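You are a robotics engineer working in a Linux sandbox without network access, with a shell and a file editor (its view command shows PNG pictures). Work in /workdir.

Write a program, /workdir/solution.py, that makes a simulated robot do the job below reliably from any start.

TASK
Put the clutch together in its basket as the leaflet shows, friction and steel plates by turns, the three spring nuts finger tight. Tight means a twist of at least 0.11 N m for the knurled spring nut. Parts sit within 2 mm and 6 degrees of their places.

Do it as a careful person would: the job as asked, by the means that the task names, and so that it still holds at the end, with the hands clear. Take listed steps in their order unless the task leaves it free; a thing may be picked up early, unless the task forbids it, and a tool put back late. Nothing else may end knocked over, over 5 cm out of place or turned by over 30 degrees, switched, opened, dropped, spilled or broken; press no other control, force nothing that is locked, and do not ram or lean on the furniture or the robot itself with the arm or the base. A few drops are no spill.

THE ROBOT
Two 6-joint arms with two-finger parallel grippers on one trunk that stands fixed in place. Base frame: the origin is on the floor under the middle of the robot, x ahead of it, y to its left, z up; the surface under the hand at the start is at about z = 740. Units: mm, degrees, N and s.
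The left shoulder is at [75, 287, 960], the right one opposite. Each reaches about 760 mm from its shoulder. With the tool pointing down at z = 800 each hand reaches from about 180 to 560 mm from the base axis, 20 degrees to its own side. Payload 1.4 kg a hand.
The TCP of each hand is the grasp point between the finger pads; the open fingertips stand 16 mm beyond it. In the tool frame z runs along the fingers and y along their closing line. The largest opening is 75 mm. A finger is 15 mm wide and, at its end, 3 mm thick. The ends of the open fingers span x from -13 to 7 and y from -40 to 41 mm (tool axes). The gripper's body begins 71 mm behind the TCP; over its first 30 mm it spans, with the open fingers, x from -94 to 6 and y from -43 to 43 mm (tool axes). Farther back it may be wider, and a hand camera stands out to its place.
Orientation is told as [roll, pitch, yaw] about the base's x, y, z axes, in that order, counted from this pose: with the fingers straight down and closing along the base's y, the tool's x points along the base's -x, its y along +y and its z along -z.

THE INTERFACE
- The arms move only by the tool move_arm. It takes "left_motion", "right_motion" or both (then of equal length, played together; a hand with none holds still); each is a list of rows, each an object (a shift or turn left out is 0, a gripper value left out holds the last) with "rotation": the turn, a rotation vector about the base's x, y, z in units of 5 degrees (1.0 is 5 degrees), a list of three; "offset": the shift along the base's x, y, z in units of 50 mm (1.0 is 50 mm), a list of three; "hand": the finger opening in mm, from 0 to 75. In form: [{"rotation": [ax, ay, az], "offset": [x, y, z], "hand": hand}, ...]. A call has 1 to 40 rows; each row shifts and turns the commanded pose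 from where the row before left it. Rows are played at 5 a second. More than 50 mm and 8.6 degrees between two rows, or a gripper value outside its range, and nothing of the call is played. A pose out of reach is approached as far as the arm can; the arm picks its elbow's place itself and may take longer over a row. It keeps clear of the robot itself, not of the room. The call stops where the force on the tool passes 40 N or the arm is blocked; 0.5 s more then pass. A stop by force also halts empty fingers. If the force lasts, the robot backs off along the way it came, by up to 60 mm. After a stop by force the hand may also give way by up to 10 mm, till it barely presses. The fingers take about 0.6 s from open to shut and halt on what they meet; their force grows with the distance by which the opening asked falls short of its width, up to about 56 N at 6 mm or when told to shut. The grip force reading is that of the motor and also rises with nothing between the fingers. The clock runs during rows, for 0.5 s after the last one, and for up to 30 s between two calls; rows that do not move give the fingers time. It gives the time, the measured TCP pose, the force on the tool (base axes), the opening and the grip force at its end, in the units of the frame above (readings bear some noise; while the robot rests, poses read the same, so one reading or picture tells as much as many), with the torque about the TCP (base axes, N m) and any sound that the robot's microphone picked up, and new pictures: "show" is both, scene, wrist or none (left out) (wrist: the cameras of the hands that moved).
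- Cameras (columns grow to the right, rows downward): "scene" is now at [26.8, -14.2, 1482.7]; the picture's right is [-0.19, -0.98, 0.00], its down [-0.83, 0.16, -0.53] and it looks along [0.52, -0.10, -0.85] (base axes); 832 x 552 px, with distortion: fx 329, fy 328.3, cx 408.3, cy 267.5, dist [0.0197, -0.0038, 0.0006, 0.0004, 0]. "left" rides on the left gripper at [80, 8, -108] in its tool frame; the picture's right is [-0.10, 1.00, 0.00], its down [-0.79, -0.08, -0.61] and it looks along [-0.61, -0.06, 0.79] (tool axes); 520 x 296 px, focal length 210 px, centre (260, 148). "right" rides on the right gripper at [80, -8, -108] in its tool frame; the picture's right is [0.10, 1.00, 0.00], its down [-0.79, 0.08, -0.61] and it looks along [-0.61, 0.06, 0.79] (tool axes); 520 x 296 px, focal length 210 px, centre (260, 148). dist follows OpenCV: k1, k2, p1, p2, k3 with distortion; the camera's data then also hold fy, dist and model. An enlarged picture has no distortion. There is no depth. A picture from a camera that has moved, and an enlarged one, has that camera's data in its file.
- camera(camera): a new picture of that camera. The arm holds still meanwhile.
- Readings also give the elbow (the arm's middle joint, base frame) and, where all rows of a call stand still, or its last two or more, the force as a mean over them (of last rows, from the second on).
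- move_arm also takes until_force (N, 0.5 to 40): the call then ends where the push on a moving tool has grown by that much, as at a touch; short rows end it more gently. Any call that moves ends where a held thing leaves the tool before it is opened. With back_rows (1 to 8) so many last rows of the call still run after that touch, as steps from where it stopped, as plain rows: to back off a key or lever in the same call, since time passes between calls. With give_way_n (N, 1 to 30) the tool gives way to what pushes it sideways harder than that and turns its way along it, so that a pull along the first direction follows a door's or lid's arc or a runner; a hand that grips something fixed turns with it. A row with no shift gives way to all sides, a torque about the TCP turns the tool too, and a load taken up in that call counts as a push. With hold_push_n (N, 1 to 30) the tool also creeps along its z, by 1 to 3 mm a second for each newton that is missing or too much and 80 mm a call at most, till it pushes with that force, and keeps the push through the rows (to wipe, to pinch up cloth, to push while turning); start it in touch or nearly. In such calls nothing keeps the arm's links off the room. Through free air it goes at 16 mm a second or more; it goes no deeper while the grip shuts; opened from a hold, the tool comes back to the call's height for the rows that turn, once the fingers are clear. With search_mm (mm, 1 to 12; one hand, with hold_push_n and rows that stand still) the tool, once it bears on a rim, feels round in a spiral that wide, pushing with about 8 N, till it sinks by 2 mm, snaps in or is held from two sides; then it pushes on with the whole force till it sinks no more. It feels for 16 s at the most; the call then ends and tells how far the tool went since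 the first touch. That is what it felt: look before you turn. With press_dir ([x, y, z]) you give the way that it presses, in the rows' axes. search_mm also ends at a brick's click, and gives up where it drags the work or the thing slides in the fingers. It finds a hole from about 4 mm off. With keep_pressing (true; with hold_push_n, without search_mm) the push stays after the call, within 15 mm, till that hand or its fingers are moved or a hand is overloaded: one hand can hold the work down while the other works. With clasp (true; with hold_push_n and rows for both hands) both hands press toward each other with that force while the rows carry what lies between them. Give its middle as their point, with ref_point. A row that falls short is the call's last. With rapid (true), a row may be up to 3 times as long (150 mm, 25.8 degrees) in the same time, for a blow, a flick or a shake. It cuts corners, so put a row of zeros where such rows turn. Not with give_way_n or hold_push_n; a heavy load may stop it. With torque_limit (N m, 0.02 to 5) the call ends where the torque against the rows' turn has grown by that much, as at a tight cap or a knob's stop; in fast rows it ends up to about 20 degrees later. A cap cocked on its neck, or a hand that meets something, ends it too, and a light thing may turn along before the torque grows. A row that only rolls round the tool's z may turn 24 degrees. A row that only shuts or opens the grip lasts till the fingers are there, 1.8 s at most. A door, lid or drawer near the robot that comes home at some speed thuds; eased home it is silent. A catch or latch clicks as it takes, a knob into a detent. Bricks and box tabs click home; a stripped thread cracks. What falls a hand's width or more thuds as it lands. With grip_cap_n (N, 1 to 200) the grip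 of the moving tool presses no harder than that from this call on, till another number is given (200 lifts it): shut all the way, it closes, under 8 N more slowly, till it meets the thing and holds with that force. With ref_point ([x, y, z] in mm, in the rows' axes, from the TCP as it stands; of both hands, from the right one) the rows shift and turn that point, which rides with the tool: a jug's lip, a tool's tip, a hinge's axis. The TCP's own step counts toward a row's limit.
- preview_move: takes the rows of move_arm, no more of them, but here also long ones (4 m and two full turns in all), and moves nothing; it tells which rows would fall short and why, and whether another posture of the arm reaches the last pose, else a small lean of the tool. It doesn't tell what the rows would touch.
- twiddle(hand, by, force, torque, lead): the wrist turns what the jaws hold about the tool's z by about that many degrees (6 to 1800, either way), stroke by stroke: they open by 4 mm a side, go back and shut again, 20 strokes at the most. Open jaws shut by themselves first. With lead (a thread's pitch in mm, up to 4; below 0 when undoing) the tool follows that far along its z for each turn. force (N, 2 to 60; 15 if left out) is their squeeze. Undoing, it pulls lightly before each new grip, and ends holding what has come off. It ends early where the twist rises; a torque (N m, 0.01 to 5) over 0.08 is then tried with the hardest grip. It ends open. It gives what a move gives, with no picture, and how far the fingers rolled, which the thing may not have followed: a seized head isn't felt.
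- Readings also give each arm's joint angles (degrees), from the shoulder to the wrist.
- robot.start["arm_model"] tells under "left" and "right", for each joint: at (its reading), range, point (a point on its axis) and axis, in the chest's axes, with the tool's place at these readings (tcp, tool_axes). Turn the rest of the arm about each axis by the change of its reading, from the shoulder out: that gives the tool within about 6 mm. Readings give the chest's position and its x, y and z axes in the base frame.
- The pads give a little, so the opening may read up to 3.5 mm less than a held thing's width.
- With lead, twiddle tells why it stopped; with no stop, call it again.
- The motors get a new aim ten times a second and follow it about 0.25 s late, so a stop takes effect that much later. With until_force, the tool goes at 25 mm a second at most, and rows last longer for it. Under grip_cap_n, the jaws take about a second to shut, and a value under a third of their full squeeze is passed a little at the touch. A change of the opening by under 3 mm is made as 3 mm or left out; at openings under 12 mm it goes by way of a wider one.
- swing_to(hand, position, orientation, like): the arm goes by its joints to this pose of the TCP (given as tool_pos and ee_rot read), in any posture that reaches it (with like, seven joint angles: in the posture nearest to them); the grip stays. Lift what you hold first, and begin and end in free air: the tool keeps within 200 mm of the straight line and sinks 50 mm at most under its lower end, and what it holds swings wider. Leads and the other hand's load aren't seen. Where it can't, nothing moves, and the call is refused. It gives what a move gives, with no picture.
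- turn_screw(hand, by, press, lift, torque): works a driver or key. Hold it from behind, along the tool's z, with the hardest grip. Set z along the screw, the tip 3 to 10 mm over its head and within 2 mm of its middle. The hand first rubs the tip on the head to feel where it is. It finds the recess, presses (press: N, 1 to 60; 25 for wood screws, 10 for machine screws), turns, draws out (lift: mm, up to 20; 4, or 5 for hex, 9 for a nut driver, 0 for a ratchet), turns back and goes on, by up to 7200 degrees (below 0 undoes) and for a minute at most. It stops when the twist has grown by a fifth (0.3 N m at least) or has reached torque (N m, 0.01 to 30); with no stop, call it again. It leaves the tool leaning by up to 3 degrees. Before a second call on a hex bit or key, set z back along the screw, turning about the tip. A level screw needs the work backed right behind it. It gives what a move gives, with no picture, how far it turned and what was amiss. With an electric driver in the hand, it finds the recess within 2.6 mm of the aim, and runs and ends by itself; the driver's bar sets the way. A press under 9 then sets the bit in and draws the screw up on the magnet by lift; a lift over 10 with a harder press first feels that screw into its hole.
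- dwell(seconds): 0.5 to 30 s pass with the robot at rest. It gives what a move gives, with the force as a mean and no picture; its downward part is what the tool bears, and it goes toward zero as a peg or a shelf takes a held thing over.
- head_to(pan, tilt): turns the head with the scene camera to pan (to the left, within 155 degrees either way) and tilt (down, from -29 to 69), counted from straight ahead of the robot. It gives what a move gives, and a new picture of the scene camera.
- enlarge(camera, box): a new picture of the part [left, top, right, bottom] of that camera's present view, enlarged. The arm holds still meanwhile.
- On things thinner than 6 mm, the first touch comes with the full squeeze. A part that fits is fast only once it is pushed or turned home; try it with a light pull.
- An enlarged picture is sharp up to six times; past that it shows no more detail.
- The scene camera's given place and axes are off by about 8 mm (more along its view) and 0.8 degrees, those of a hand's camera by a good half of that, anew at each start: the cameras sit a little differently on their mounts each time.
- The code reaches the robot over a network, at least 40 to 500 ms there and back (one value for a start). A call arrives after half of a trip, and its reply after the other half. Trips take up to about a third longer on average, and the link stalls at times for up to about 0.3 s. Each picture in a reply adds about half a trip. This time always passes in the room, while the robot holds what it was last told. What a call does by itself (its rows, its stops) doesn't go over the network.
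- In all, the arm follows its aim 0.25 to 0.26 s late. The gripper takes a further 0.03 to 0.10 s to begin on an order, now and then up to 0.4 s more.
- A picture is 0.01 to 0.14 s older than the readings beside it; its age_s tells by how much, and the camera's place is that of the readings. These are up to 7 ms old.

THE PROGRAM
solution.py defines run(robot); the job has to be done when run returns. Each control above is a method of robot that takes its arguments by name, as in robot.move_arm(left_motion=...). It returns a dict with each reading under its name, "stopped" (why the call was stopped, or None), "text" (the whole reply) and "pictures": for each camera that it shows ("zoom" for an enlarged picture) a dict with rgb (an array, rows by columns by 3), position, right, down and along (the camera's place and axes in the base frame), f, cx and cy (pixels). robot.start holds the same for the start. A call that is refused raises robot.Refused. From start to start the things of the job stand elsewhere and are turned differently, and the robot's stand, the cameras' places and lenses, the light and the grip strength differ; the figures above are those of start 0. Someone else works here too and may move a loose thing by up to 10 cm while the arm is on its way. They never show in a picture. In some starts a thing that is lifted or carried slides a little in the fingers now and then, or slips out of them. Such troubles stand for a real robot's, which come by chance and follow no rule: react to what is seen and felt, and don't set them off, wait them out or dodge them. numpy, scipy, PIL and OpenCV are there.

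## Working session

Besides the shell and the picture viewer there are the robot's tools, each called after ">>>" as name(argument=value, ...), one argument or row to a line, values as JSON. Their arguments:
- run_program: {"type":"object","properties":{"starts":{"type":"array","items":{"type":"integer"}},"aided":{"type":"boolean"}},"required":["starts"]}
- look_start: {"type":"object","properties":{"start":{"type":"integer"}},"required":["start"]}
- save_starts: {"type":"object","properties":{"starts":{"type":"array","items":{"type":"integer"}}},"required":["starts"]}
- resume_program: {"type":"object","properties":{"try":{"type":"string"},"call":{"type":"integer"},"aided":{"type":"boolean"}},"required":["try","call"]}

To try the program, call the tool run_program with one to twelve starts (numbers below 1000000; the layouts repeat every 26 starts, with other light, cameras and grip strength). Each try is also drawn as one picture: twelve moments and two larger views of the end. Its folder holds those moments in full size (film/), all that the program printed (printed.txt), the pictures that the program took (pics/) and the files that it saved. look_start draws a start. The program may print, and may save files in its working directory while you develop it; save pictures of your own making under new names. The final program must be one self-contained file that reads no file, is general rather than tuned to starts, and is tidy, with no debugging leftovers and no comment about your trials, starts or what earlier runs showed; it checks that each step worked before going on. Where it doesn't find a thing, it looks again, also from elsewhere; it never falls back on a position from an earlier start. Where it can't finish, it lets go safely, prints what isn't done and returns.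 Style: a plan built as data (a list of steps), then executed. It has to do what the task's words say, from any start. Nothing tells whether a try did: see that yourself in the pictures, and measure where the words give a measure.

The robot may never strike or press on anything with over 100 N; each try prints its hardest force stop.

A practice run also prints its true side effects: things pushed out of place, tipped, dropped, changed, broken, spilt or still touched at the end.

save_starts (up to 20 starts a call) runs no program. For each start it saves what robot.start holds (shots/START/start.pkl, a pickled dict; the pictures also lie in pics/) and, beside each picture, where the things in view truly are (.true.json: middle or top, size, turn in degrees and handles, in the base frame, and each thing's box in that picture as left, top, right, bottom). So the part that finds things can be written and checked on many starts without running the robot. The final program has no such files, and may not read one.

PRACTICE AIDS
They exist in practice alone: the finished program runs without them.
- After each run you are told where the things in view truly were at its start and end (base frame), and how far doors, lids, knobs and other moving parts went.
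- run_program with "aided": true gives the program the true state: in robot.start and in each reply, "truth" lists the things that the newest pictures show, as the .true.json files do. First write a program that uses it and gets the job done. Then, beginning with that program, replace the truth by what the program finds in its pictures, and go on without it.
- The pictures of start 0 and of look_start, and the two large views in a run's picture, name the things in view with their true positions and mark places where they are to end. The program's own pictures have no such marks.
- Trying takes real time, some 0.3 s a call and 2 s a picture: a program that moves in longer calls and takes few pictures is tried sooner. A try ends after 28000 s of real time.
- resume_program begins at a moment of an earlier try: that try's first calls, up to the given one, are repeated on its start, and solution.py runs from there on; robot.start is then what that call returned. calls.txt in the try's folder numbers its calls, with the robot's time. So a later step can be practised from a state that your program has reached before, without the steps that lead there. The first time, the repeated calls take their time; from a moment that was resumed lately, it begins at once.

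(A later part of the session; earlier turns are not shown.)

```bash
        view = self.zoom(arm, self.region(200), 10)
        self.find_big(arm, view, missing, leans(0, 8), [5])
        self.find_big(arm, view, missing, leans(0, 8, 16, 24, 32), [10, 50])
        for kind in SMALL:
            self.find_small(arm, view, missing, kind)
E
cat > src/h_plan.py <<'E'


# ----------------------------------------------------------------------------------------------------- grip planning

Grip = collections.namedtuple('Grip', 'frame width opening cost')
Move = collections.namedtuple('Move', 'cost part arm grip flip seat')
TILTS = (10, 20, 28, 35, 41, 46, 50, 54, 58)


def pinch(middle, heading, tilt, depth, back=0.0):
    """The hand's frame that has middle between the pads, the fingertips reaching so far below it."""
    slope, height = math.tan(abs(tilt) * DEG), min(depth, 6.0)
    ahead = (min(height / slope, 12 * math.cos(tilt * DEG)) - height * slope) / 2 + back
    corner = TIP if tilt > 0 else np.array([Fingers.BACK[-1], 0, TIP[2]])
    axes = tool_axes(heading, tilt)
    return frame(np.array(middle) - polar(ahead * np.sign(tilt), heading, depth) - axes @ corner, axes)


@functools.lru_cache(maxsize=None)
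def grips_of(kind):
    """The ways to hold a part, in its own frame, the best first."""
    grips = []
    for tilt in TILTS + (-20, -36) * (kind in SMALL):
        cost = ((tilt - 25) / 20) ** 2
        if kind == 'hub':
            grips += [Grip(pinch(polar(11.25 if k % 2 else -11.25, 60 * k, 30), 60 * k, tilt, 6), 48, 60, cost) for k in range(6)]
        elif kind in RINGS:
            spans = {'friction plate': ((41.5, 54), (41.5, 59.9)), 'steel plate': ((37.75, 54), (33.75, 54))}[kind]
            for angle, side, (depth, extra) in itertools.product(range(0, 360, 30), (-90, 90), ((5, 0), (3, 4), (1, 8))):
                inner, outer = spans[angle in SIX]
                site = polar((inner + outer) / 2, angle, 1)
                grips.append(Grip(pinch(site, angle + side, tilt, depth), outer - inner, outer - inner + 10, cost + extra))
        else:
            width, height = {'pressure plate': (15.9, 15), 'spring': (15, 16.5), 'nut': (18, 9)}[kind]
            for heading, slack, back in itertools.product(range(0, 360, 15), (12, 6), (0, 4.5)):
                grips.append(Grip(pinch(UP * height, heading, tilt, 6, back), width, width + slack, cost + (12 - slack) / 3 + back / 2))
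    return sorted(grips, key=lambda grip: grip.cost)


def toward(grip):
    """The level direction from a part's axis to where it is gripped."""
    return unit(put(grip.frame, TIP) * [1, 1, 0])


def stationed(rise, dip, grip):
    """A part's frame so far over its place, its side opposite the grip dipping."""
    return frame(UP * rise, rotation(-dip * np.cross(UP, toward(grip))))


class Planner:
    """Rates poses of the hands by reach and by clearance."""
    BLOCKED = 30.0
    CROWDING = {0.0: BLOCKED, 0.5: 4.0, 1.5: 1.5, 3.0: 0.5, 6.0: 0.0}

    def __init__(self, cell, part):
        self.cell, self.part, self.known = cell, part, {}
        self.others = [(p.shape, p.place, inv(p.T)) for p in cell.parts if p is not part]

    @staticmethod
    def strain(arm, T):
        """How hard a pose is for the arm; infinite when it is out of reach."""
        swing = wrap(bearing(T[:3, 1]) - 90 - bearing(T[:3, 3] - arm.foot))
        if abs(swing) > 85 or abs(T[2, 1]) > 0.45 or apart(put(T, UP * -150), arm.foot) > 650:
            return math.inf
        q, miss = arm.solve(T, arm.ready(T))
        room = np.minimum(q - arm.chain.range[:, 0], arm.chain.range[:, 1] - q).min()
        if miss > 0.5 or room < 6 or q[2] < 27:
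            return math.inf
        return (swing / 45) ** 2 + (max(0, 50 - q[2]) / 14) ** 2 + (max(0, 18 - room) / 8) ** 2

    def crowding(self, T, width, itself=None):
        """How near the hand comes to the ground, to the other parts and, where its frame is given, to the part itself."""
        points = put(T, Fingers.skin(round(width)))
        room = (points[:, 2] - self.cell.ground(points)).min()
        if room < -0.8:
            return math.inf
        near = [(shape, back) for shape, place, back in self.others if apart(place, T[:3, 3]) < shape.size + 170]
        near += [] if itself is None else [(self.part.shape, inv(itself))]
        return max(0.0, 2 - room) * 1.5 + sum(self.CROWDING[shape.clearance(put(back, points))] for shape, back in near)

    def cost(self, arm, T, width, itself=None):
        key = (arm.side, *np.round(T[:3].ravel(), 1))
        if key not in self.known:
            self.known[key] = self.strain(arm, T)
        if self.known[key] < math.inf and (key, width) not in self.known:
            self.known[key, width] = self.crowding(T, width, itself)
        return self.known[key] + self.known.get((key, width), 0.0)

    def move(self, seats, rise, dip, limit, whim):
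        """The best way to bring the part to a station over one of the seats, if any costs less than limit.

        A spring or nut that has toppled may end either way up. Whim blurs the costs, so that other ways get tried."""
        part, best, rng = self.part, None, np.random.default_rng(int(10 * whim))
        flips = [np.eye(4)] + [frame(UP * part.shape.height, tipped(180, 0))] * (part.kind in SMALL)
        for grip, flip, arm in itertools.product(grips_of(part.kind), flips, self.cell.arms):
            start, cost = part.T @ flip, grip.cost + whim * rng.random()
            if cost < limit and lean(start) < 120 and lean(start @ grip.frame) > 110:
                cost += self.cost(arm, start @ grip.frame, grip.opening, start)
                for seat in seats if cost < limit else ():
                    total = cost + self.cost(arm, seat @ stationed(rise + 1.5, dip, grip) @ grip.frame, grip.width + 3)
                    if total < limit:
                        limit, best = total, Move(total, part, arm, grip, flip, seat)
        return best

    def spots(self, step):
        """Free places on the board where the part can be laid down, each with its yaws so many degrees apart."""
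        cell, part = self.cell, self.part
        if part.kind in RINGS:
            places = [rails.place + UP * rails.shape.height for rails in cell.all('rails')]
        else:
            places = put(cell.basket.T, list(itertools.product(range(-190, 51, 30), range(-330, 331, 30), [0])))
        others = [p for p in cell.parts if p is not part and not (p.kind == 'rails' and part.kind in RINGS)]
        free, room = [], 12 if part.kind in SMALL else -8
        for place in sorted(places, key=lambda p: apart(p, part.place) + 2 * abs(p[0] - 400)):
            if all(apart(place, p.place) > p.shape.size + part.shape.size + room for p in others):
                free += [place] * all(apart(place, other) > 80 for other in free)
        return [upright(place, yaw) for place in free[:4] for yaw in range(0, 360, step)]
E
cat > src/i_handle.py <<'E'


# ---------------------------------------------------------------------------------------------------------- handling

class Handling(Finding):
    """Looking, taking, setting in and laying down."""
    FINE, COARSE = np.array([0.8, 0.8, 1.5, 1.0, 1.0, 0.8]), np.array([1.2, 1.2, 0.9, 1.5, 1.5, 1.5])
    PADS, EMPTY = np.array([1.0, 0.0, 12.0]), 8.0

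    @property
    def landmarks(self):
        return [self.basket] + [hub for hub in self.all('hub') if hub.parent is self.basket]

    def sight(self, arm, links):
        """Finds the links in one picture of the arm's camera, and what the hand holds too."""
        def widen():
            arm.hand.loosen([3] * 3 + [0.6] * 3)
            if links[0] is not self.basket:
                links[0].loosen([3, 3, 1, 1, 1, 5])
        held = arm.held
        if held and arm.width < self.EMPTY:
            raise Mishap(f'the {held.kind} has slipped out of the fingers')
        arm.hand.loosen([0.6] * 3 + [0.1] * 3)
        view = self.picture(arm, links + [held] * bool(held))
        if held:
            held.loosen([0.15] * 3 + [0.3] * 3)
            if not self.find(view, [held], lambda: held.jostle(self.PADS, [2.5, 0.7, 2.5, 3, 11, 3])):
                raise Mishap(f'the {held.kind} is not seen in the hand')
        if links and not self.find(view, links, widen):
            raise Mishap(f'the {links[0].kind} is not seen where it was')

    def shaken(self, arm, links):
        """Allows for what a touch may have shifted."""
        arm.hand.loosen([1.5] * 3 + [0.3] * 3)
        for link in links:
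            link.loosen([0.05, 0.05, 0, 0, 0, 0.02] if link is self.basket else [0.3, 0.3, 0.1, 0.2, 0.2, 1.5])

    @staticmethod
    def steer(arm, link, goal, tolerance, allowed=1.2):
        """Trims the arm, by its readings alone, till a link that rides on the hand is at goal."""
        for _ in range(4):
            if norm(gap(link.T, goal) / tolerance) > allowed:
                arm.trim(link.T, goal, tolerance)

    def align(self, arm, link, goal, tolerance, watch, rounds):
        """Brings a link that rides on the hand to goal(), by turns of looking at the watched links and trimming."""
        for attempt in range(rounds):
            self.sight(arm, watch)
            if norm(gap(link.T, goal()) / tolerance) < 1.4 * (1 + 0.15 * attempt):
                return
            self.steer(arm, link, goal(), tolerance, 1.2 * (1 + 0.15 * attempt))
        if norm(gap(link.T, goal()) / tolerance) > 5:
            raise Mishap(f'the {arm.side} hand does not get to where it should')

    def hover(self, arm, part, grip):
        """Takes a close look at a part from over the grip, a frame in the part's. Tells how far to rise to clear it."""
        above = put(part.T, part.shape.edges[0])[:, 2].max() - put(part.T @ grip.frame, TIP)[2] + 4
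        goal = part.T @ grip.frame
        self.use(arm)
        arm.travel(frame(polar(-25, bearing(goal[:3, 1]) - 90, above + 45)) @ goal, grip.opening)
        self.sight(arm, [part])
        return above

    def descend(self, arm, part, grip, above):
        """Brings the open fingers round the part."""
        def goal(height=0.0):
            T = part.T @ grip.frame
            return raised(T, max(height, self.ground(put(T, TIP)) + 1 - put(T, TIP)[2]))
        arm.glide(goal(above), pace=15)
        self.align(arm, arm.hand, lambda: goal(above), self.COARSE * [1, 1, 2, 1, 1, 1], [part], 3)
        arm.glide(goal(), pace=5)
        self.align(arm, arm.hand, goal, self.COARSE, [part], 3)
        if goal(-5)[2, 3] > goal()[2, 3] - 0.5:
            arm.feel(raised(goal(), -2), TIP, 1.5, 0.0, 0.0, 10)

    def take(self, move):
        """Grips the part and lifts it, unless a close look shows that it has to be taken otherwise."""
        _, part, arm, grip, flip, _ = move
        turned_grip = grip._replace(frame=flip @ grip.frame)
        above = self.hover(arm, part, turned_grip)
        if Planner(self, part).crowding(part.T @ turned_grip.frame, grip.opening) >= Planner.BLOCKED:
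            return False
        self.descend(arm, part, turned_grip, above)
        arm.grip(0)
        if not -3.2 < arm.width - grip.width < 1.2:
            raise Mishap(f'the fingers did not close on the {part.kind}')
        local = inv(arm.hand.T) @ part.T @ flip
        local[1, 3] = inv(grip.frame)[1, 3]
        part.hang(arm.hand, local, [1, 0.7, 1, 2.5, 2.5, 2.5])
        arm.held = part
        arm.lift(40)
        self.sight(arm, [])
        return True

    def work_down(self, arm, grip, station):
        """Works the held part down to a station, a function that gives its frame there. Tells whether it got there."""
        part, kind, drift = arm.held, KINDS[arm.held.kind], np.zeros(6)
        probes = np.outer(kind.probes, toward(grip))

        def there():
            return (put(part.T, probes) - put(station(), probes))[:, 2].max() < 0.9
        for _ in range(kind.rounds):
            if there():
                break
            arm.feel(moved(station(), -drift) @ inv(part.local), part.local[:3, 3], kind.press, kind.reach, kind.twist)
            self.shaken(arm, self.landmarks)
            self.sight(arm, self.landmarks)
            drift += 0.5 * gap(station(), part.T) * [1, 1, 0, 0, 0, 1]
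        return there()

    def set_in(self, arm, grip, stations):
        """Brings the held part over its place and works it in; if it catches, it is lifted and lined up anew."""
        part = arm.held
        arm.travel(raised(stations[0](), 25) @ inv(part.local))
        self.sight(arm, self.landmarks)
        for _ in range(KINDS[part.kind].tries):
            slid = norm(gap(inv(grip.frame), part.local) / [4, 4, 4, 6, 6, 6]) > 1
            if slid and Planner(self, part).cost(arm, raised(stations[-1](), 2) @ inv(part.local), grip.width) >= Planner.BLOCKED:
                raise Mishap(f'the {part.kind} has slid in the fingers')
            arm.glide(stations[0]() @ inv(part.local), pace=6)
            self.align(arm, part, stations[0], self.FINE, self.landmarks, 4)
            if all(self.work_down(arm, grip, station) for station in stations[1:]):
                return
            arm.relax()
        if part.kind not in RINGS:
            raise Mishap(f'the {part.kind} does not go in')

    def let_go(self, arm, parent):
        part, arm.held = arm.held, None
        part.hang(parent, inv(parent.T) @ part.T, [2, 2, 1, 1, 1, 2])
        arm.relax()
        arm.grip(arm.width + 5.5)
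        arm.lift()

    def lay_down(self, arm):
        """Sets the held part down at the free spot that is handiest, till it stands."""
        part, planner = arm.held, Planner(self, arm.held)
        here = upright([*part.place[:2], self.ground(part.place)], yaw_of(part.T))
        spot = min(planner.spots(15), key=lambda T: planner.cost(arm, raised(T, 1.5) @ inv(part.local), arm.width + 4), default=here)
        arm.travel(raised(spot, 20) @ inv(part.local))
        arm.glide(raised(spot, 5) @ inv(part.local), pace=6)
        self.steer(arm, part, raised(spot, 5), self.COARSE)
        arm.feel(raised(spot, -3) @ inv(part.local), part.local[:3, 3], 1.5, 0.0, 0.0, 14)
        self.let_go(arm, self.board)

    def clear(self):
        """Frees the working hand after a mishap: it lays down what it still holds, opens and rises."""
        arm = self.arm
        for _ in range(4):
            with contextlib.suppress(Mishap, self.robot.Refused):
                if arm.held and arm.width > self.EMPTY:
                    arm.lift()
                    self.lay_down(arm)
                else:
                    arm.grip(min(75, arm.width + 6))
                    arm.lift(np.clip(Arm.CRUISE + 20 - arm.hand.place[2], 10, 60))
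                break
        if arm.held:
            self.remove(arm.held)
            arm.held = None

    def rub(self, part, seat):
        """Works a plate that hangs over its seat to and fro under a fingertip, where it stands highest."""
        planner, options, watch = Planner(self, part), [], self.landmarks + [part]
        for angle, arm, tilt, swing in itertools.product(range(0, 360, 30), self.arms, TILTS[1::2], (-35, 0, 35)):
            spot = polar(46, angle, part.shape.height)
            tip, heading = put(part.T, spot), bearing(part.place - arm.foot) + swing
            cost = planner.cost(arm, hand_at(tip - UP * 2, heading, tilt), 2) + ((tilt - 25) / 20) ** 2 - 2 * tip[2]
            options.append((cost, arm, spot, heading, tilt))
        _, arm, spot, heading, tilt = min(options, key=lambda o: o[0])

        def touch(shift):
            return hand_at(put(part.T, spot) + shift, heading, tilt)
        self.use(arm)
        arm.travel(touch(UP * 35), 0)
        self.sight(arm, watch)
        arm.glide(touch(UP * 3), pace=8)
        self.align(arm, arm.hand, lambda: touch(UP * 3), self.COARSE, watch, 2)
        way = (put(seat, spot) - put(part.T, spot)) * [1, 1, 0]
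        if norm(way) > 3:
            arm.feel(touch(-UP), TIP, 1.5, 0.0, 0.0, 8)
            drag = [touch(way * share - UP) for share in np.linspace(0, 1, int(3 + norm(way)))]
            arm.drive(arm.track(drag), pushes=1.5 * (Arm.DRAG * unit(way) - UP), touching=True)
        arm.feel(touch(way - UP), TIP, 1.5, 2.2, 0.0, 36)
        arm.relax()
        arm.lift()
E
cat > src/j_nuts.py <<'E'


# -------------------------------------------------------------------------------------------------------------- nuts

class Turning:
    """Runs a nut down and tightens it. The hand has to lean, so it turns about the stud and not about the tool."""
    SWEEP, PITCH, HEIGHT, OPEN, SHUT, PRESS = 28.0, 1.0, 10.0, 25.0, 15.5, 1.5
    SQUEEZE, TIGHT = 50.0, 0.18

    def __init__(self, cell, nut, seat):
        self.cell, self.nut, self.seat = cell, nut, seat
        planner, options = Planner(cell, nut), []
        for arm, tilt, swing in itertools.product(cell.arms, TILTS, range(-50, 51, 10)):
            heading = bearing(nut.place - arm.foot) + swing
            middle = put(nut.parent.T @ seat, UP * (self.HEIGHT - 2))
            costs = [planner.cost(arm, pinch(middle, heading + turn, tilt, 6), self.OPEN) for turn in (-self.SWEEP, 0, self.SWEEP)]
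            options.append((max(costs) + ((tilt - 30) / 20) ** 2, arm, heading, tilt))
        cost, self.arm, self.heading, self.tilt = min(options, key=lambda o: o[0])
        if cost == math.inf:
            raise Mishap('no hand can turn the nut')

    @property
    def rise(self):
        return self.nut.local[2, 3] - self.seat[2, 3]

    def around(self, turn):
        return pinch(self.nut.place + UP * self.HEIGHT, self.heading + turn, self.tilt, 6)

    def look(self, doubt):
        self.cell.shaken(self.arm, self.cell.landmarks)
        self.nut.loosen([0.1, 0.1, doubt, 0.2, 0.2, 0])
        self.cell.sight(self.arm, [self.nut] + self.cell.landmarks)

    def swing_back(self):
        """Brings the open fingers to where a stroke begins."""
        arm = self.arm
        turn = wrap(bearing(arm.hand.T[:3, 1]) - 90 - self.heading)
        if self.SWEEP - turn > 5:
            arm.drive(arm.track(self.around(t) for t in np.linspace(turn, self.SWEEP, int(2 + (self.SWEEP - turn) / 7))))
        self.cell.steer(arm, arm.hand, self.around(self.SWEEP), np.array([2, 2, 2, 2.5, 2.5, 4]), 1.5)

    def stroke(self):
        """Grips the nut lightly, turns it clockwise, lets go and swings back."""
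        arm = self.arm
        arc = arm.track(self.around(turn) for turn in np.linspace(self.SWEEP, -self.SWEEP, 9))
        rows = [(arc[0], self.SHUT, 0)] + [(q, self.SHUT, self.PRESS) for q in arc[1:]] + [(arc[-1], self.SHUT, 0)]
        path, widths, press = zip(*rows, *[(q, self.OPEN, 0) for q in arc[::-1]])
        try:
            arm.drive(path, widths, -np.outer(press, UP))
            self.nut.local = raised(self.nut.local, -min(max(self.rise, 0), self.PITCH * self.SWEEP / 180))
        except Mishap:
            arm.grip(self.OPEN)
            self.look(0.3)
        self.swing_back()

    def twists(self, press):
        """Turns the hand clockwise in steps, and gives after each the twist in N m that the wrist's lag shows."""
        arm = self.arm
        for first, last in itertools.pairwise(np.linspace(self.SWEEP, -self.SWEEP, 5)):
            path = arm.track(self.around(turn) for turn in np.linspace(first, last, 5)[1:])
            arm.drive(path, pushes=-UP * press, touching=True)
            yield (arm.q - path[-1])[5] * DEG * Arm.STIFFNESS[5] / 1000 / arm.chain.forward(arm.q)[1][5, 5]

    def firm_stroke(self, tare):
        """Turns the nut with a firm grip till the twist shows that it is tight, and tells whether it did."""
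        self.arm.grip(0, self.SQUEEZE)
        if abs(self.arm.width - 17) > 2:
            raise Mishap('the fingers did not close on the nut')
        tight = any(twist - idle > self.TIGHT for twist, idle in zip(self.twists(self.PRESS), tare))
        self.arm.relax()
        self.arm.grip(self.OPEN)
        self.swing_back()
        return tight

    def run(self):
        """Runs the nut down while it is seen to sink, then tightens it till two strokes in a row find it tight."""
        cell, arm = self.cell, self.arm
        grip = Grip(inv(self.nut.T) @ self.around(self.SWEEP), 18, self.OPEN, 0)
        cell.descend(arm, self.nut, grip, cell.hover(arm, self.nut, grip))
        stalls = 0
        while self.rise > 0.4 and stalls < 2:
            before, count = self.rise, int(min(6, self.rise / self.PITCH * 180 / self.SWEEP))
            for _ in range(count):
                self.stroke()
            self.look(0.6)
            self.swing_back()
            stalls = stalls + 1 if before - self.rise < 0.05 * count else 0
        if self.rise > 1.5:
            raise Mishap('the nut does not run down')
        tare, streak = list(self.twists(0.0)), 0
        self.swing_back()
        for _ in range(14):
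            streak = streak + 1 if self.firm_stroke(tare) else 0
            self.look(0.2)
            if streak == 2 and self.rise < 1.0:
                return arm.lift()
            self.swing_back()
        raise Mishap('the nut does not get tight')
E
cat > src/k_job.py <<'E'


# ----------------------------------------------------------------------------------------------------------- the job

class Job(Handling):
    """The actions of the plan. Each does one round of work on its step and tells whether the step is done."""
    ROUNDS, MISHAPS = 16, 6
    LOOKS = ((130, 170, 15, 0), (60, 130, 35, 25), (40, 110, 45, -25))

    def __init__(self, robot):
        super().__init__(robot)
        self.gaze = robot.start['head pan, tilt']
        self.todo, self.mishaps = list(PLAN), 0
        self.surveyed, self.begun, self.touched = False, None, False

    def viewpoints(self):
        """Clears the view and gives the camera's arm, or None for the head, for one place to look from after another."""
        self.use(None)
        yield None
        for arm, y in itertools.product(self.arms, (120, 330)):
            self.use(arm)
            arm.travel(hand_at(np.array([330, y * np.sign(arm.foot[1]), BOARD + 230]), 0, 5), 75)
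            yield arm
        self.use(None)
        for pan, tilt in ((25, 0), (-25, 0), (0, 10)):
            self.turn_head(self.gaze[0] + pan, min(68, self.gaze[1] + tilt))
            yield None
        self.turn_head(*self.gaze)

    def look_at_basket(self, arm, back, height, tilt, swing):
        heading = bearing(self.basket.place - arm.foot) + swing
        self.use(arm)
        arm.travel(hand_at(self.basket.place + polar(-back, heading, height), heading, tilt))
        self.sight(arm, self.landmarks)

    def locate(self, step):
        """Finds the basket."""
        if not any(self.find_basket(arm) for arm in self.viewpoints()):
            raise Mishap('the basket is not found')
        return True

    def calibrate(self, step):
        """Lets each hand look at its fingers and at the basket, to learn how it differs from its readings."""
        for arm in self.arms:
            arm.grip(75)
            self.find(self.picture(arm, [arm.hand]), [arm.hand])
            for look in self.LOOKS:
                self.look_at_basket(arm, *look)
        return True

    def parent_of(self, step):
        return self.landmarks[step.on == 'hub']

    def seat_near(self, step, T):
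        """The step's seat in its parent's frame, of its equal turns the one that is nearest to a frame there."""
        period = 1e-3 if step.kind in SMALL else KINDS[step.kind].period
        return upright(step.place, yaw_of(T) - wrap(yaw_of(T), period))

    def inspect(self, arm, step, left_at=None):
        """Looks how the step's part lies in the basket, where it was let go at a frame or has fallen. Gives it, if seen."""
        kind, seat = step.kind, self.parent_of(step).T @ frame(step.place)
        self.shaken(arm, self.landmarks)
        self.sight(arm, self.landmarks)
        shape = SHAPES[kind]
        view = self.zoom(arm, put(seat, np.vstack([shape.edges[0], shape.edges[0] + UP * 15])), 12)
        top = self.basket.place[2] + KINDS[kind].stations[0][0] - seat[2, 3]

        def guesses(rises, yaws, play, turn):
            return [Guess(kind, raised(seat, rise) @ upright(yaw=yaw), [play, play, 2] + [play / 2 + min(rise / 4, 5)] * 2 + [turn],
                          self.parent_of(step)) for rise in rises for yaw in yaws]
        score, guess = 0.0, None
        if left_at is not None:
            score, guess, _ = self.best(view, guesses(np.arange(0, left_at[2, 3] - seat[2, 3] + 8, 4.0), [0], 0.8, 1.5), 0.1)
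        if score < self.SURE:
            yaws = range(0, KINDS[kind].period, 15)
            other = self.best(view, guesses(np.arange(0, top + 2, 5.0), yaws, 4.0 if kind in RINGS else 2.0, 7.0), 0.1)
            guess = other[1] if other[0] > max(self.SURE, score + 0.06) else guess
        part = guess and self.adopt(view, guess)
        if part and part.place[2] < seat[2, 3] - 2.5:
            return self.remove(part)
        return part

    def take_stock(self, step):
        """Finds the loose parts anew. If the one that was being worked on is not among them, it may lie in the basket."""
        for part in self.loose() + [self.begun] * (self.begun in self.parts and self.begun not in self.loose()):
            self.remove(part)
        wanted, self.begun = collections.Counter(s.kind for s in self.todo), None
        if self.mishaps and step.kind in SMALL and self.arm.hand.place[2] < Arm.CRUISE + 60:
            self.survey(self.arm, wanted, [step.kind])
        for index, arm in enumerate(self.viewpoints()):
            self.survey(arm, wanted, [step.kind] if index else KINDS)
            found = len(self.loose([step.kind]))
            if found < wanted[step.kind] and self.touched and not index:
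                nearest = min(self.arms, key=lambda a: apart(a.foot, self.basket.place))
                self.look_at_basket(nearest, *self.LOOKS[1 + self.mishaps % 2])
                self.begun = self.inspect(nearest, step)
            if self.begun or found >= (wanted[step.kind] if self.touched else 1):
                break
        if not self.all('rails'):
            for ring in self.loose(RINGS):
                self.add('rails', upright([*ring.place[:2], self.board.place[2]], yaw_of(self.basket.T)), np.zeros(6))
        self.surveyed = True

    def transfer(self, step, parts):
        """Sets the handiest of the parts in. One that cannot be set in as it lies is laid down anew. Tells if any can."""
        parent, kind = self.parent_of(step), KINDS[step.kind]
        level = put(inv(self.basket.T) @ parent.T, step.place)[2]
        seats = [parent.T @ upright(step.place, turn) for turn in range(0, 360, kind.period)]
        move = None
        for part in parts:
            limit = move.cost if move else Planner.BLOCKED
            move = Planner(self, part).move(seats, kind.stations[-1][0] - level, kind.stations[-1][1], limit, self.mishaps) or move
        if not move:
            return self.relay(parts)
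        arm, seat = move.arm, inv(parent.T) @ move.seat
        if self.take(move):
            self.begun, self.touched = None, True
            stations = [lambda z=z, dip=dip: parent.T @ seat @ stationed(z - level, dip, move.grip) for z, dip in kind.stations]
            self.set_in(arm, move.grip, stations)
            self.begun = move.part
            if step.kind == 'nut':
                self.start_thread(arm)
            self.let_go(arm, parent)
            self.review(step)
        return True

    def relay(self, parts):
        """Takes one of the parts in whichever way it can be taken, and lays it down at a handier spot."""
        for part in parts:
            planner = Planner(self, part)
            move = planner.move(planner.spots(30), 0.0, 0.0, Planner.BLOCKED, self.mishaps)
            if move:
                if self.take(move):
                    self.begun, self.touched, self.surveyed = None, True, False
                    self.lay_down(move.arm)
                return True
        return False

    def start_thread(self, arm):
        """Gives the held nut its first turn. From then on it is part of the assembly, and is not lifted any more."""
        nut, T, middle = arm.held, arm.hand.T, arm.held.place
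        path = arm.track(upright(middle, -turn) @ frame(-middle) @ T for turn in np.linspace(0, 25, 6))
        with contextlib.suppress(Mishap):
            arm.drive(path, pushes=-UP * 2, touching=True)
        nut.local = inv(arm.hand.T) @ upright(middle)

    def review(self, step):
        """Looks how the part lies after it has been worked on."""
        left_at = self.begun.T
        self.remove(self.begun)
        self.begun = self.inspect(self.arm, step, left_at)
        if not self.begun:
            raise Mishap(f'the {step.kind} is not seen in the basket')

    def install(self, step):
        """Brings a part to its seat: sets it in, rubs it home or takes it up again, and screws a nut tight."""
        if not self.surveyed:
            self.take_stock(step)
        part = self.begun
        if not part:
            if not self.transfer(step, self.loose([step.kind])):
                raise Mishap(f'no {step.kind} is found that can be taken')
            return False
        seat = self.seat_near(step, part.local)
        miss = gap(seat, part.local)
        centred, level = norm(miss[:2]) < 3, lean(part.local) < (7 if step.kind in SMALL else 1.6)
        if step.kind == 'nut' and centred and level and miss[2] < 7.3:
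            Turning(self, part, seat).run()
        elif not (centred and level and miss[2] < (2.5 if step.kind == 'spring' else 1.6)):
            rim = self.basket.place[2] + self.basket.shape.height
            inside = step.kind in RINGS and centred and put(part.T, part.shape.edges[0])[:, 2].min() < rim - 2.5
            if inside or not self.transfer(step, [part]):
                if step.kind not in RINGS:
                    raise Mishap(f'the {step.kind} sits wrongly and cannot be taken')
                self.rub(part, part.parent.T @ seat)
                self.review(step)
            return False
        self.begun, self.touched = None, False
        return True

    def withdraw(self, step):
        """Takes the hands away, and looks whether all that lies on top is still in its place."""
        self.use(None)
        view = self.picture(None, self.landmarks)
        for part in [self.basket] + self.all('pressure plate') + self.all('nut'):
            if not self.find(view, [part], lambda: self.scene.loosen([2] * 3 + [0.1] * 3)):
                raise Mishap(f'the {part.kind} is not seen in its place')
        return True

    def carry_out(self, step):
        """Works on a step till it is done, and tells whether it got done. After a mishap everything is looked for anew."""
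        self.mishaps = 0
        for _ in range(self.ROUNDS):
            try:
                if step.action(self, step):
                    return True
            except (Mishap, self.robot.Refused) as mishap:
                print(f'{step.title}: {mishap}')
                self.mishaps, self.surveyed = self.mishaps + 1, False
                self.clear()
                if self.mishaps >= self.MISHAPS:
                    break
        return False


# A part's place is where its underside belongs, in the frame of the basket or of the hub.
Step = collections.namedtuple('Step', 'title action kind on place', defaults=(None, None, None))
PLAN = [
    Step('find the basket', Job.locate),
    Step('calibrate the hands', Job.calibrate),
    Step('put in the hub', Job.install, 'hub', 'basket', UP * 36),
    Step('put in friction plate 1', Job.install, 'friction plate', 'basket', UP * 40),
    Step('put in steel plate 1', Job.install, 'steel plate', 'hub', UP * 7.3),
    Step('put in friction plate 2', Job.install, 'friction plate', 'basket', UP * 45.3),
    Step('put in steel plate 2', Job.install, 'steel plate', 'hub', UP * 12.6),
    Step('put in friction plate 3', Job.install, 'friction plate', 'basket', UP * 50.6),
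    Step('put on the pressure plate', Job.install, 'pressure plate', 'hub', UP * 18.3),
    *[Step(f'put on spring {i}', Job.install, 'spring', 'hub', polar(STUD_CIRCLE, a, 22.4)) for i, a in enumerate(THREE, 1)],
    *[Step(f'screw on nut {i}', Job.install, 'nut', 'hub', polar(STUD_CIRCLE, a, 42.4)) for i, a in enumerate(THREE, 1)],
    Step('withdraw and check', Job.withdraw),
]


def run(robot):
    job = Job(robot)
    while job.todo and job.carry_out(job.todo[0]):
        print(f'Done: {job.todo.pop(0).title}')
    if job.todo:
        with contextlib.suppress(Mishap, robot.Refused):
            job.use(None)
        print('Not done: ' + '; '.join(step.title for step in job.todo))
E
sed -i 's/^import collections$/import collections\nimport contextlib/' src/a_geometry.py
cat src/[a-z]_*.py > /tmp/s.py; python dev/names.py /tmp/s.py u; wc -l /tmp/s.py; python - <<'E'
import pickle
s=pickle.load(open('/workdir/shots/0/start.pkl','rb')); print([k for k in s if 'head' in k], s.get('head pan, tilt'))
E
```

```text
hub 46.9 47.0 47.0 47.1 46.9 46.9
pressure 15.0 14.8 14.5 14.6 14.5 14.5
undefined: {}
unused: ['tool_angles']
1817 /tmp/s.py
['head pan, tilt'] [-11.0, 58.2]
```

```bash
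cd /workdir && ls && ls src dev && wc -l src/*.py && cat dev/mk.sh && cat src/a_geometry.py src/b_shapes.py
```

```text
__pycache__
dev
dump.py
pics
runs
shots
solution.py
src
start0
dev:
arm1.py
arm2.py
arm3.py
arm4.pkl
base.py
dbg.py
e1.py
e2.py
e3.py
e4.py
e5.py
env.py
feas.py
fing.py
fit.py
gear.py
kin.py
m2.py
meas0.py
meas1.py
mk.sh
mont.py
names.py
off.py
plot.py
refit.py
shape.py
sp.py
sp2.py
sp3.py
src_old
sv.py
sv2.py
t1.py
th.py
x1.py
x10.py
x2.py
x3.py
x4.py
x5.py
x6.py
x7.py
x8.py
x9.py

src:
a_geometry.py
b_shapes.py
c_belief.py
d_vision.py
e_arm.py
f_cell.py
g_find.py
h_plan.py
i_handle.py
j_nuts.py
k_job.py
  109 src/a_geometry.py
  241 src/b_shapes.py
   95 src/c_belief.py
  220 src/d_vision.py
  245 src/e_arm.py
  114 src/f_cell.py
  161 src/g_find.py
  117 src/h_plan.py
  186 src/i_handle.py
   98 src/j_nuts.py
  231 src/k_job.py
 1817 total
#!/bin/bash
# mk.sh extra.py ... : builds solution.py from src modules plus extra files
cd /workdir; cat src/[a-z]_*.py "$@" > solution.py; python -m py_compile solution.py; python dev/names.py
"""Puts the clutch together: hub, friction and steel plates by turns, pressure plate, springs, nuts.

Outlines of the parts are fitted to the pictures. Each fit feeds one joint estimate of where the parts lie and of how
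the arms and cameras differ from their readings, and the hands are steered by that estimate.
Lengths are in mm and angles in degrees. A frame is a 4 x 4 matrix; a motion is six numbers, a shift and a turn.
"""
import collections
import contextlib
import functools
import itertools
import math

import cv2
import numpy as np
from numpy.linalg import inv, norm

DEG = math.pi / 180
UP = np.array([0.0, 0.0, 1.0])


class Mishap(Exception):
    """Something went otherwise than planned; the step has to look again."""


# ---------------------------------------------------------------------------------------------------------- geometry

def unit(v):
    return v / (norm(v, axis=-1, keepdims=True) + 1e-12)


def wrap(angle, period=360.0):
    return (angle + period / 2) % period - period / 2


def polar(r, angle, z=0.0):
    return np.array([r * math.cos(angle * DEG), r * math.sin(angle * DEG), z])


def bearing(v):
    return math.atan2(v[1], v[0]) / DEG


def rotation(turn):
    return cv2.Rodrigues(np.asarray(turn, float) * DEG)[0]


def frame(place=(0, 0, 0), axes=np.eye(3)):
    T = np.eye(4)
    T[:3, :3], T[:3, 3] = axes, place
    return T


def upright(place=(0, 0, 0), yaw=0.0):
    return frame(place, rotation(UP * yaw))


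def tipped(angle, toward):
    """The axes of a thing whose top leans by angle toward a bearing."""
    return rotation(UP * toward) @ rotation([0, angle, 0])


def put(T, points):
    return np.asarray(points, float) @ T[:3, :3].T + T[:3, 3]


def moved(T, motion):
    return frame(T[:3, 3] + motion[:3], rotation(motion[3:]) @ T[:3, :3])


def raised(T, height):
    return frame(T[:3, 3] + UP * height, T[:3, :3])


def gap(A, B):
    """The motion that takes frame A to frame B."""
    return np.r_[B[:3, 3] - A[:3, 3], cv2.Rodrigues(B[:3, :3] @ A[:3, :3].T)[0].ravel() / DEG]


def apart(a, b):
    """The level distance between two points."""
    return norm(a[:2] - b[:2])


def lean(T):
    return math.acos(np.clip(T[2, 2], -1, 1)) / DEG


def yaw_of(T):
    return bearing([T[0, 0] + T[1, 1], T[1, 0] - T[0, 1]])


def carried(rates, lever):
    """From the rates of motion of a frame, those of a point that rides on it at this lever."""
    return np.vstack([rates[:3] + np.cross(rates[3:].T, lever).T * DEG, rates[3:]])


def turned(axes, rates):
    return np.vstack([axes @ rates[:3], axes @ rates[3:]])


def tool_axes(heading, tilt, roll=0.0):
    """The tool's axes when it leans out by tilt toward heading."""
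    return rotation(UP * heading) @ rotation([0, -tilt, 0]) @ rotation([roll, 0, 0]) @ np.diag([-1.0, 1, -1])


def tool_angles(axes):
    R = axes @ np.diag([-1.0, 1, -1])
    return [bearing([R[2, 2], R[2, 1]]), -math.asin(R[2, 0]) / DEG, bearing(R[:, 0])]


# ------------------------------------------------------------------------------------------------------------ shapes

class Round:
    """An upright cylinder; with cut, a round hole."""

    def __init__(self, r, z0, z1, at=(0, 0, 0), cut=False):
        self.r, self.z0, self.z1, self.at, self.cut = r, z0, z1, np.array(at, float), cut

    def covers(self, x, y):
        return (x - self.at[0]) ** 2 + (y - self.at[1]) ** 2 < self.r ** 2

    def edges(self):
        n = int(20 + 3.2 * self.r)
        a = (np.arange(n) + 0.37) * 2 * math.pi / n
        out, along = np.c_[np.cos(a), np.sin(a), 0 * a], np.c_[-np.sin(a), np.cos(a), 0 * a]
        return [(self.at + self.r * out + z * UP, along) for z in (self.z0, self.z1)]


class Toothed(Round):
    """A round piece that hides things, but has no outline that can be fitted."""

    def edges(self):
        return []


class Bar:
    """A box that runs outward at an angle; with cut, a slot."""

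    def __init__(self, angle, r0, r1, width, z0, z1, cut=False, aside=0.0):
        self.u, self.v, self.aside = polar(1, angle), polar(1, angle + 90), aside
        self.r0, self.r1, self.half, self.z0, self.z1, self.cut = r0, r1, width / 2, z0, z1, cut

    def covers(self, x, y):
        u, v = x * self.u[0] + y * self.u[1], x * self.v[0] + y * self.v[1]
        return (u > self.r0) & (u < self.r1) & (np.abs(v - self.aside) < self.half)

    def edges(self):
        c = [r * self.u + (self.aside + side * self.half) * self.v
             for r, side in ((self.r0, -1), (self.r1, -1), (self.r1, 1), (self.r0, 1))]
        level = [line(c[i] + z * UP, c[i - 1] + z * UP) for i in range(4) for z in (self.z0, self.z1)]
        return level + [line(p + self.z0 * UP, p + self.z1 * UP) for p in c]


def line(a, b):
    """Points along a straight edge, with its direction at each."""
    n = int(1 + norm(b - a) / (1.2 if norm(b - a) < 30 else 2.5))
    return a + np.outer((np.arange(n) + 0.5) / n, b - a), np.tile(unit(b - a), (n, 1))


def jambs(angle, r, width, z0, z1):
    """The two upright edges where a slot cuts a round wall."""
    feet = [polar(math.sqrt(r * r - width * width / 4), angle) + polar(s * width / 2, angle + 90) for s in (-1, 1)]
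    return [line(p + z0 * UP, p + z1 * UP) for p in feet]


class Shape:
    """A part built of solids and cuts, standing on z = 0: its edges, and what it hides."""
    CELL, MARGINS = 0.25, (0.5, 1.5, 3.0, 6.0)
    VAGUENESS = (0.06, 0.06, 0.25, 0.15, 0.15, 0.15)

    def __init__(self, solids, more_edges=()):
        self.solids = solids
        points, along = (np.vstack(a) for a in zip(*[e for s in solids for e in s.edges()], *more_edges))
        across = unit(np.cross(along, np.where(np.abs(along[:, 2:]) > 0.5, [1.0, 0, 0], UP)))
        a = (np.arange(12)[:, None] + 0.5) * math.pi / 6
        around = across[:, None] * np.cos(a) + np.cross(along, across)[:, None] * np.sin(a)
        full = self.inside(points[:, None] + 0.2 * around)
        real = np.isin(full.sum(1), (2, 3, 4, 8, 9, 10))
        self.edges = points[real], along[real], unit((around * ~full[..., None]).sum(1))[real]
        self.size = np.abs(points[real, :2]).max() + 1 + self.MARGINS[-1]
        self.height = points[real, 2].max()
        grid = np.arange(-self.size, self.size, self.CELL) + self.CELL / 2
        x, y = np.meshgrid(grid, grid, indexing='ij')
        self.low, self.high = np.full(x.shape, 1e3, 'f4'), np.full(x.shape, -1e3, 'f4')
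        for s in solids:
            m = s.covers(x, y)
            if s.cut:
                self.high[m] = np.minimum(self.high[m], s.z0)
            else:
                self.high[m], self.low[m] = np.maximum(self.high[m], s.z1), np.minimum(self.low[m], s.z0)
        self.high[self.high <= self.low] = -1e3
        discs = [cv2.getStructuringElement(cv2.MORPH_ELLIPSE, (int(2 * m / self.CELL) + 1,) * 2) for m in self.MARGINS]
        self.roofs = np.array([cv2.dilate(self.high, disc) + m for disc, m in zip(discs, self.MARGINS)])

    def cell(self, c):
        return np.clip(((c + self.size) / self.CELL).astype(int), 0, len(self.low) - 1)

    def clearance(self, points):
        """The widest of the margins by which all these points can come down past the shape; 0 for none."""
        free = (points[:, 2] > self.roofs[:, self.cell(points[:, 0]), self.cell(points[:, 1])]).all(1)
        return max(np.array(self.MARGINS)[free], default=0.0)

    def inside(self, points):
        full = np.zeros(points.shape[:-1], bool)
        for s in self.solids:
            m = s.covers(points[..., 0], points[..., 1]) & (points[..., 2] > s.z0) & (points[..., 2] < s.z1)
            full = full & ~m if s.cut else full | m
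        return full

    def outline(self, eye):
        """Edge points with their directions and open sides, the flanks of round pieces as seen from eye included."""
        points, outward = [np.zeros((0, 3))], [np.zeros((0, 3))]
        for s in self.solids:
            if type(s) is Round and not s.cut and s.z1 - s.z0 > 2.5:
                d = (eye - s.at)[:2]
                for side in (-1, 1):
                    out = polar(1, bearing(d) + side * math.acos(min(1, s.r / norm(d))) / DEG)
                    points.append(line(s.at + s.r * out + s.z0 * UP, s.at + s.r * out + s.z1 * UP)[0])
                    outward.append(0 * points[-1] + out)
        points, outward = np.vstack(points), np.vstack(outward)
        real = self.inside(points - 0.2 * outward) & ~self.inside(points + 0.2 * outward)
        return [np.vstack([a, b[real]]) for a, b in zip(self.edges, (points, 0 * points + UP, outward))]

    def hides(self, points, eye):
        """Which of the points the shape hides from eye, both in its own frame."""
        box = [-self.size, -self.size, -0.1], [self.size, self.size, self.height]
        hidden, k, (x, y, z) = march(points, eye, box, 0.9)
        i, j = self.cell(x), self.cell(y)
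        hidden[k] = ((z > self.low[i, j]) & (z < self.high[i, j])).any(1)
        return hidden


class Coil(Shape):
    """A spring, of which only the silhouette is fitted."""
    VAGUENESS, WIRE = (0.15, 0.15, 4.0, 1.5, 1.5, 1.5), 1.1

    def outline(self, eye):
        r, (low, high) = self.solids[0].r - 0.2 - self.WIRE, (self.WIRE + 0.5, self.height - self.WIRE)
        points, along = Round(r, 0, 0).edges()[0]
        normal = unit(np.cross(along, eye - UP * self.height / 2))
        normal *= np.sign((normal * points).sum(1, keepdims=True))
        edges = [(points + UP * np.where(normal[:, 2:] > 0, high, low) + self.WIRE * normal, along)]
        for side in (-90, 90):
            edges.append(line(*[polar(r + self.WIRE, bearing(eye) + side, z) for z in (low, high)]))
        points, along = (np.vstack(a) for a in zip(*edges))
        return points, along, 0 * points


def march(points, eye, box, step):
    """Samples the rays from the points to eye inside a box: a cleared flag per ray, those that enter, the samples."""
    way = unit(eye - points) + 1e-9
    a, b = (box[0] - points) / way, (box[1] - points) / way
    t0, t1 = np.maximum(np.minimum(a, b).max(1), 0.3), np.minimum(np.maximum(a, b).min(1), norm(eye - points, axis=1))
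    k = np.flatnonzero(t1 > t0)
    t = np.minimum(t0[k, None] + np.arange(0, (t1 - t0)[k].max(initial=step), step), t1[k, None]).astype('f4')
    return np.zeros(len(points), bool), k, [points[k, c, None].astype('f4') + t * way[k, c, None].astype('f4') for c in range(3)]


class Fingers:
    """The two fingers in the tool frame, given by sections from the root to the tip."""
    VAGUENESS = Shape.VAGUENESS
    Z, FRONT, BACK, INNER, OUTER = (-59, -11, 16), 7.0, (-74.7, -28.2, -5.1), (4.5, 0.6, 0.0), (27.3, 7.65, 2.9)

    def __init__(self):
        self.width = 75.0

    def corner(self, z, side, back, outer):
        x = np.interp(z, self.Z, self.BACK) if back else self.FRONT
        return np.array([x, side * (self.width / 2 + np.interp(z, self.Z, self.OUTER if outer else self.INNER)), z])

    def outline(self, eye):
        edges = []
        for side in (-1, 1):
            edges.append(line(self.corner(16, side, False, False), self.corner(16, side, False, True)))
            for z0, z1 in ((16, -11), (-11, -35)):
                edges.append(line(self.corner(z0, side, False, True), self.corner(z1, side, False, True)))
                edges.append(line(*[self.corner(z, side, side * eye[1] < self.width / 2, False) for z in (z0, z1)]))
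        points, along = (np.vstack(a) for a in zip(*edges))
        return points, along, 0 * points

    @classmethod
    @functools.lru_cache(maxsize=None)
    def skin(cls, width):
        """Points all over the fingers at an opening, and over the gripper's front and its camera."""
        points = list(itertools.product((7, -45, -94), np.arange(-60, 61, 8), (-60, -80, -100)))
        points += itertools.product((66, 80, 94), (-22, -11, 0, 11, 22), (-122, -108, -97))
        for z in np.r_[np.arange(16, -11, -1.5), np.arange(-11, -60, -4)]:
            back, inner, outer = (np.interp(z, cls.Z, a) for a in (cls.BACK, cls.INNER, cls.OUTER))
            ys = width / 2 + np.linspace(inner, outer, int(2 + (outer - inner) / 3))
            points += itertools.product(np.linspace(back, cls.FRONT, 7), np.r_[ys, -ys], [z])
        return np.array(points, float)

    def inside(self, x, y, z, margin):
        y = np.abs(y) - self.width / 2
        finger = ((x > np.interp(z, self.Z, self.BACK) - margin) & (z < 16 + margin)
                  & (y > np.interp(z, self.Z, self.INNER) - margin) & (y < np.interp(z, self.Z, self.OUTER) + margin))
        return (x < self.FRONT + margin) & (finger | (z < self.Z[0]))

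    def hides(self, points, eye):
        hidden, k, samples = march(points, eye, ([-95, -66, -150], [8, 66, 17]), 1.5)
        hidden[k] = self.inside(*samples, 0.7).any(1)
        return hidden


TIP = np.array([Fingers.FRONT, 0.0, Fingers.Z[-1]])
SIX, THREE = range(30, 390, 60), (0, 120, 240)
STUD_CIRCLE = 22.5

SHAPES = {
    'basket': Shape(
        [Round(60.15, 36, 59.1), Round(55, 36, 59.1, cut=True)]
        + [Bar(a, 50, 65, w, z0, z1, cut=True) for a in SIX for w, z0, z1 in ((13.2, 36, 57.2), (15.4, 57.2, 59.1))]
        + [Bar(0, -68, 68, 136, 0, 11.4), Toothed(68, 22, 32.3), Round(60.1, 32.4, 36), Round(7, 36, 50.4), Round(5.4, 50.4, 52)]
        + [Bar(a + 60, 5, 9.8, 4.1, 36, 47.1) for a in THREE],
        [e for a in SIX for r in (55, 60.15) for e in jambs(a, r, 13.2, 36, 57.2)]),
    'hub': Shape(
        [Round(37, 4, 17), Round(36.05, 17, 18.25), Round(29.45, 4, 18.25, cut=True)]
        + [Bar(a, 33.05, 40, w, z0, z1, cut=True) for a in SIX for w, z0, z1 in ((9.1, 4, 17), (10.8, 17, 18.25))]
        + [Round(53, 0, 4), Round(14, 4, 11), Round(7.4, 0, 11, cut=True)]
        + [Bar(a + 60, 5, 10.25, 4.8, 0, 11, cut=True) for a in THREE]
        + [Round(r, z0, z1, polar(STUD_CIRCLE, a)) for a in THREE for r, z0, z1 in ((4.5, 4, 38.3), (2.9, 38.3, 50.3))],
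        [e for a in SIX for e in jambs(a, 37, 9.1, 4, 17)]),
    'friction plate': Shape([Round(54, 0, 3.2), Round(41.5, 0, 3.2, cut=True)] + [Bar(a, 50, 59.9, 12.1, 0.6, 2.5) for a in SIX]),
    'steel plate': Shape([Round(54, 0, 1.9), Round(37.75, 0, 1.9, cut=True)] + [Bar(a, 33.75, 40, 8.15, 0, 1.9) for a in SIX]),
    'pressure plate': Shape(
        [Round(53.5, 0, 4.1), Round(52.3, 4.1, 6.2), Round(49.1, 4.1, 6.2, cut=True), Round(7.95, 4.1, 19.2)]
        + [Round(5.05, 0, 4.1, polar(STUD_CIRCLE, a), cut=True) for a in THREE] + [Bar(a + 60, 5, 51, 3, 4.1, 6.15) for a in THREE]),
    'rails': Shape([Bar(90, -58, 58, 6, 0, 9, aside=x) for x in (-20, 20)]),
    'peg': Shape([Round(4, 0, 9)]),
    'spring': Coil([Round(7.5, 0, 20), Round(5.3, 0, 20, cut=True)]),
    'nut': Shape([Round(9, 0, 13), Round(3.5, 0, 13, cut=True)]),
}
RINGS, SMALL = ('friction plate', 'steel plate'), ('spring', 'nut')

# The board that carries the basket: about how high its top is, and its build in the basket's frame.
BOARD = 749.0
BOARD_MIDDLE, BOARD_HALF, BOARD_THICKNESS, PEGS = (-70, 0), (165, 380), 9.0, ((-115, -90), (-115, -140), (-115, -190))

# Weight in N; the turn after which a part looks the same; the stations on its way in, as the height of its underside
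# in the basket and how far its free side dips; the points, counted toward the grip, that tell whether it has got
# there; the push, the reach and the twist with which it is worked in; for how many rounds, and in how many tries.
Kind = collections.namedtuple('Kind', 'weight period stations probes press reach twist rounds tries')
KINDS = {
    'hub': Kind(1.7, 120, ((62, 0), (49, 0), (36, 0)), (0,), 1.5, 1.5, 2.0, 4, 3),
    'friction plate': Kind(0.3, 60, ((63.5, 2.5), (56, 2.5), (54.5, 0)), (0, 57), 1.2, 1.8, 1.3, 3, 2),
    'steel plate': Kind(0.7, 60, ((64, 3), (55.7, 7.2)), (-35,), 1.2, 1.8, 1.5, 2, 1),
    'pressure plate': Kind(1.0, 120, ((90, 0), (76, 0), (70, 0)), (0,), 1.2, 1.5, 2.0, 4, 3),
    'spring': Kind(0.05, 15, ((90, 0), (76, 0), (69, 0)), (0,), 1.0, 1.5, 0.0, 4, 3),
    'nut': Kind(0.2, 15, ((90, 0), (84.3, 0)), (0,), 1.2, 2.2, 0.0, 4, 3),
}
```

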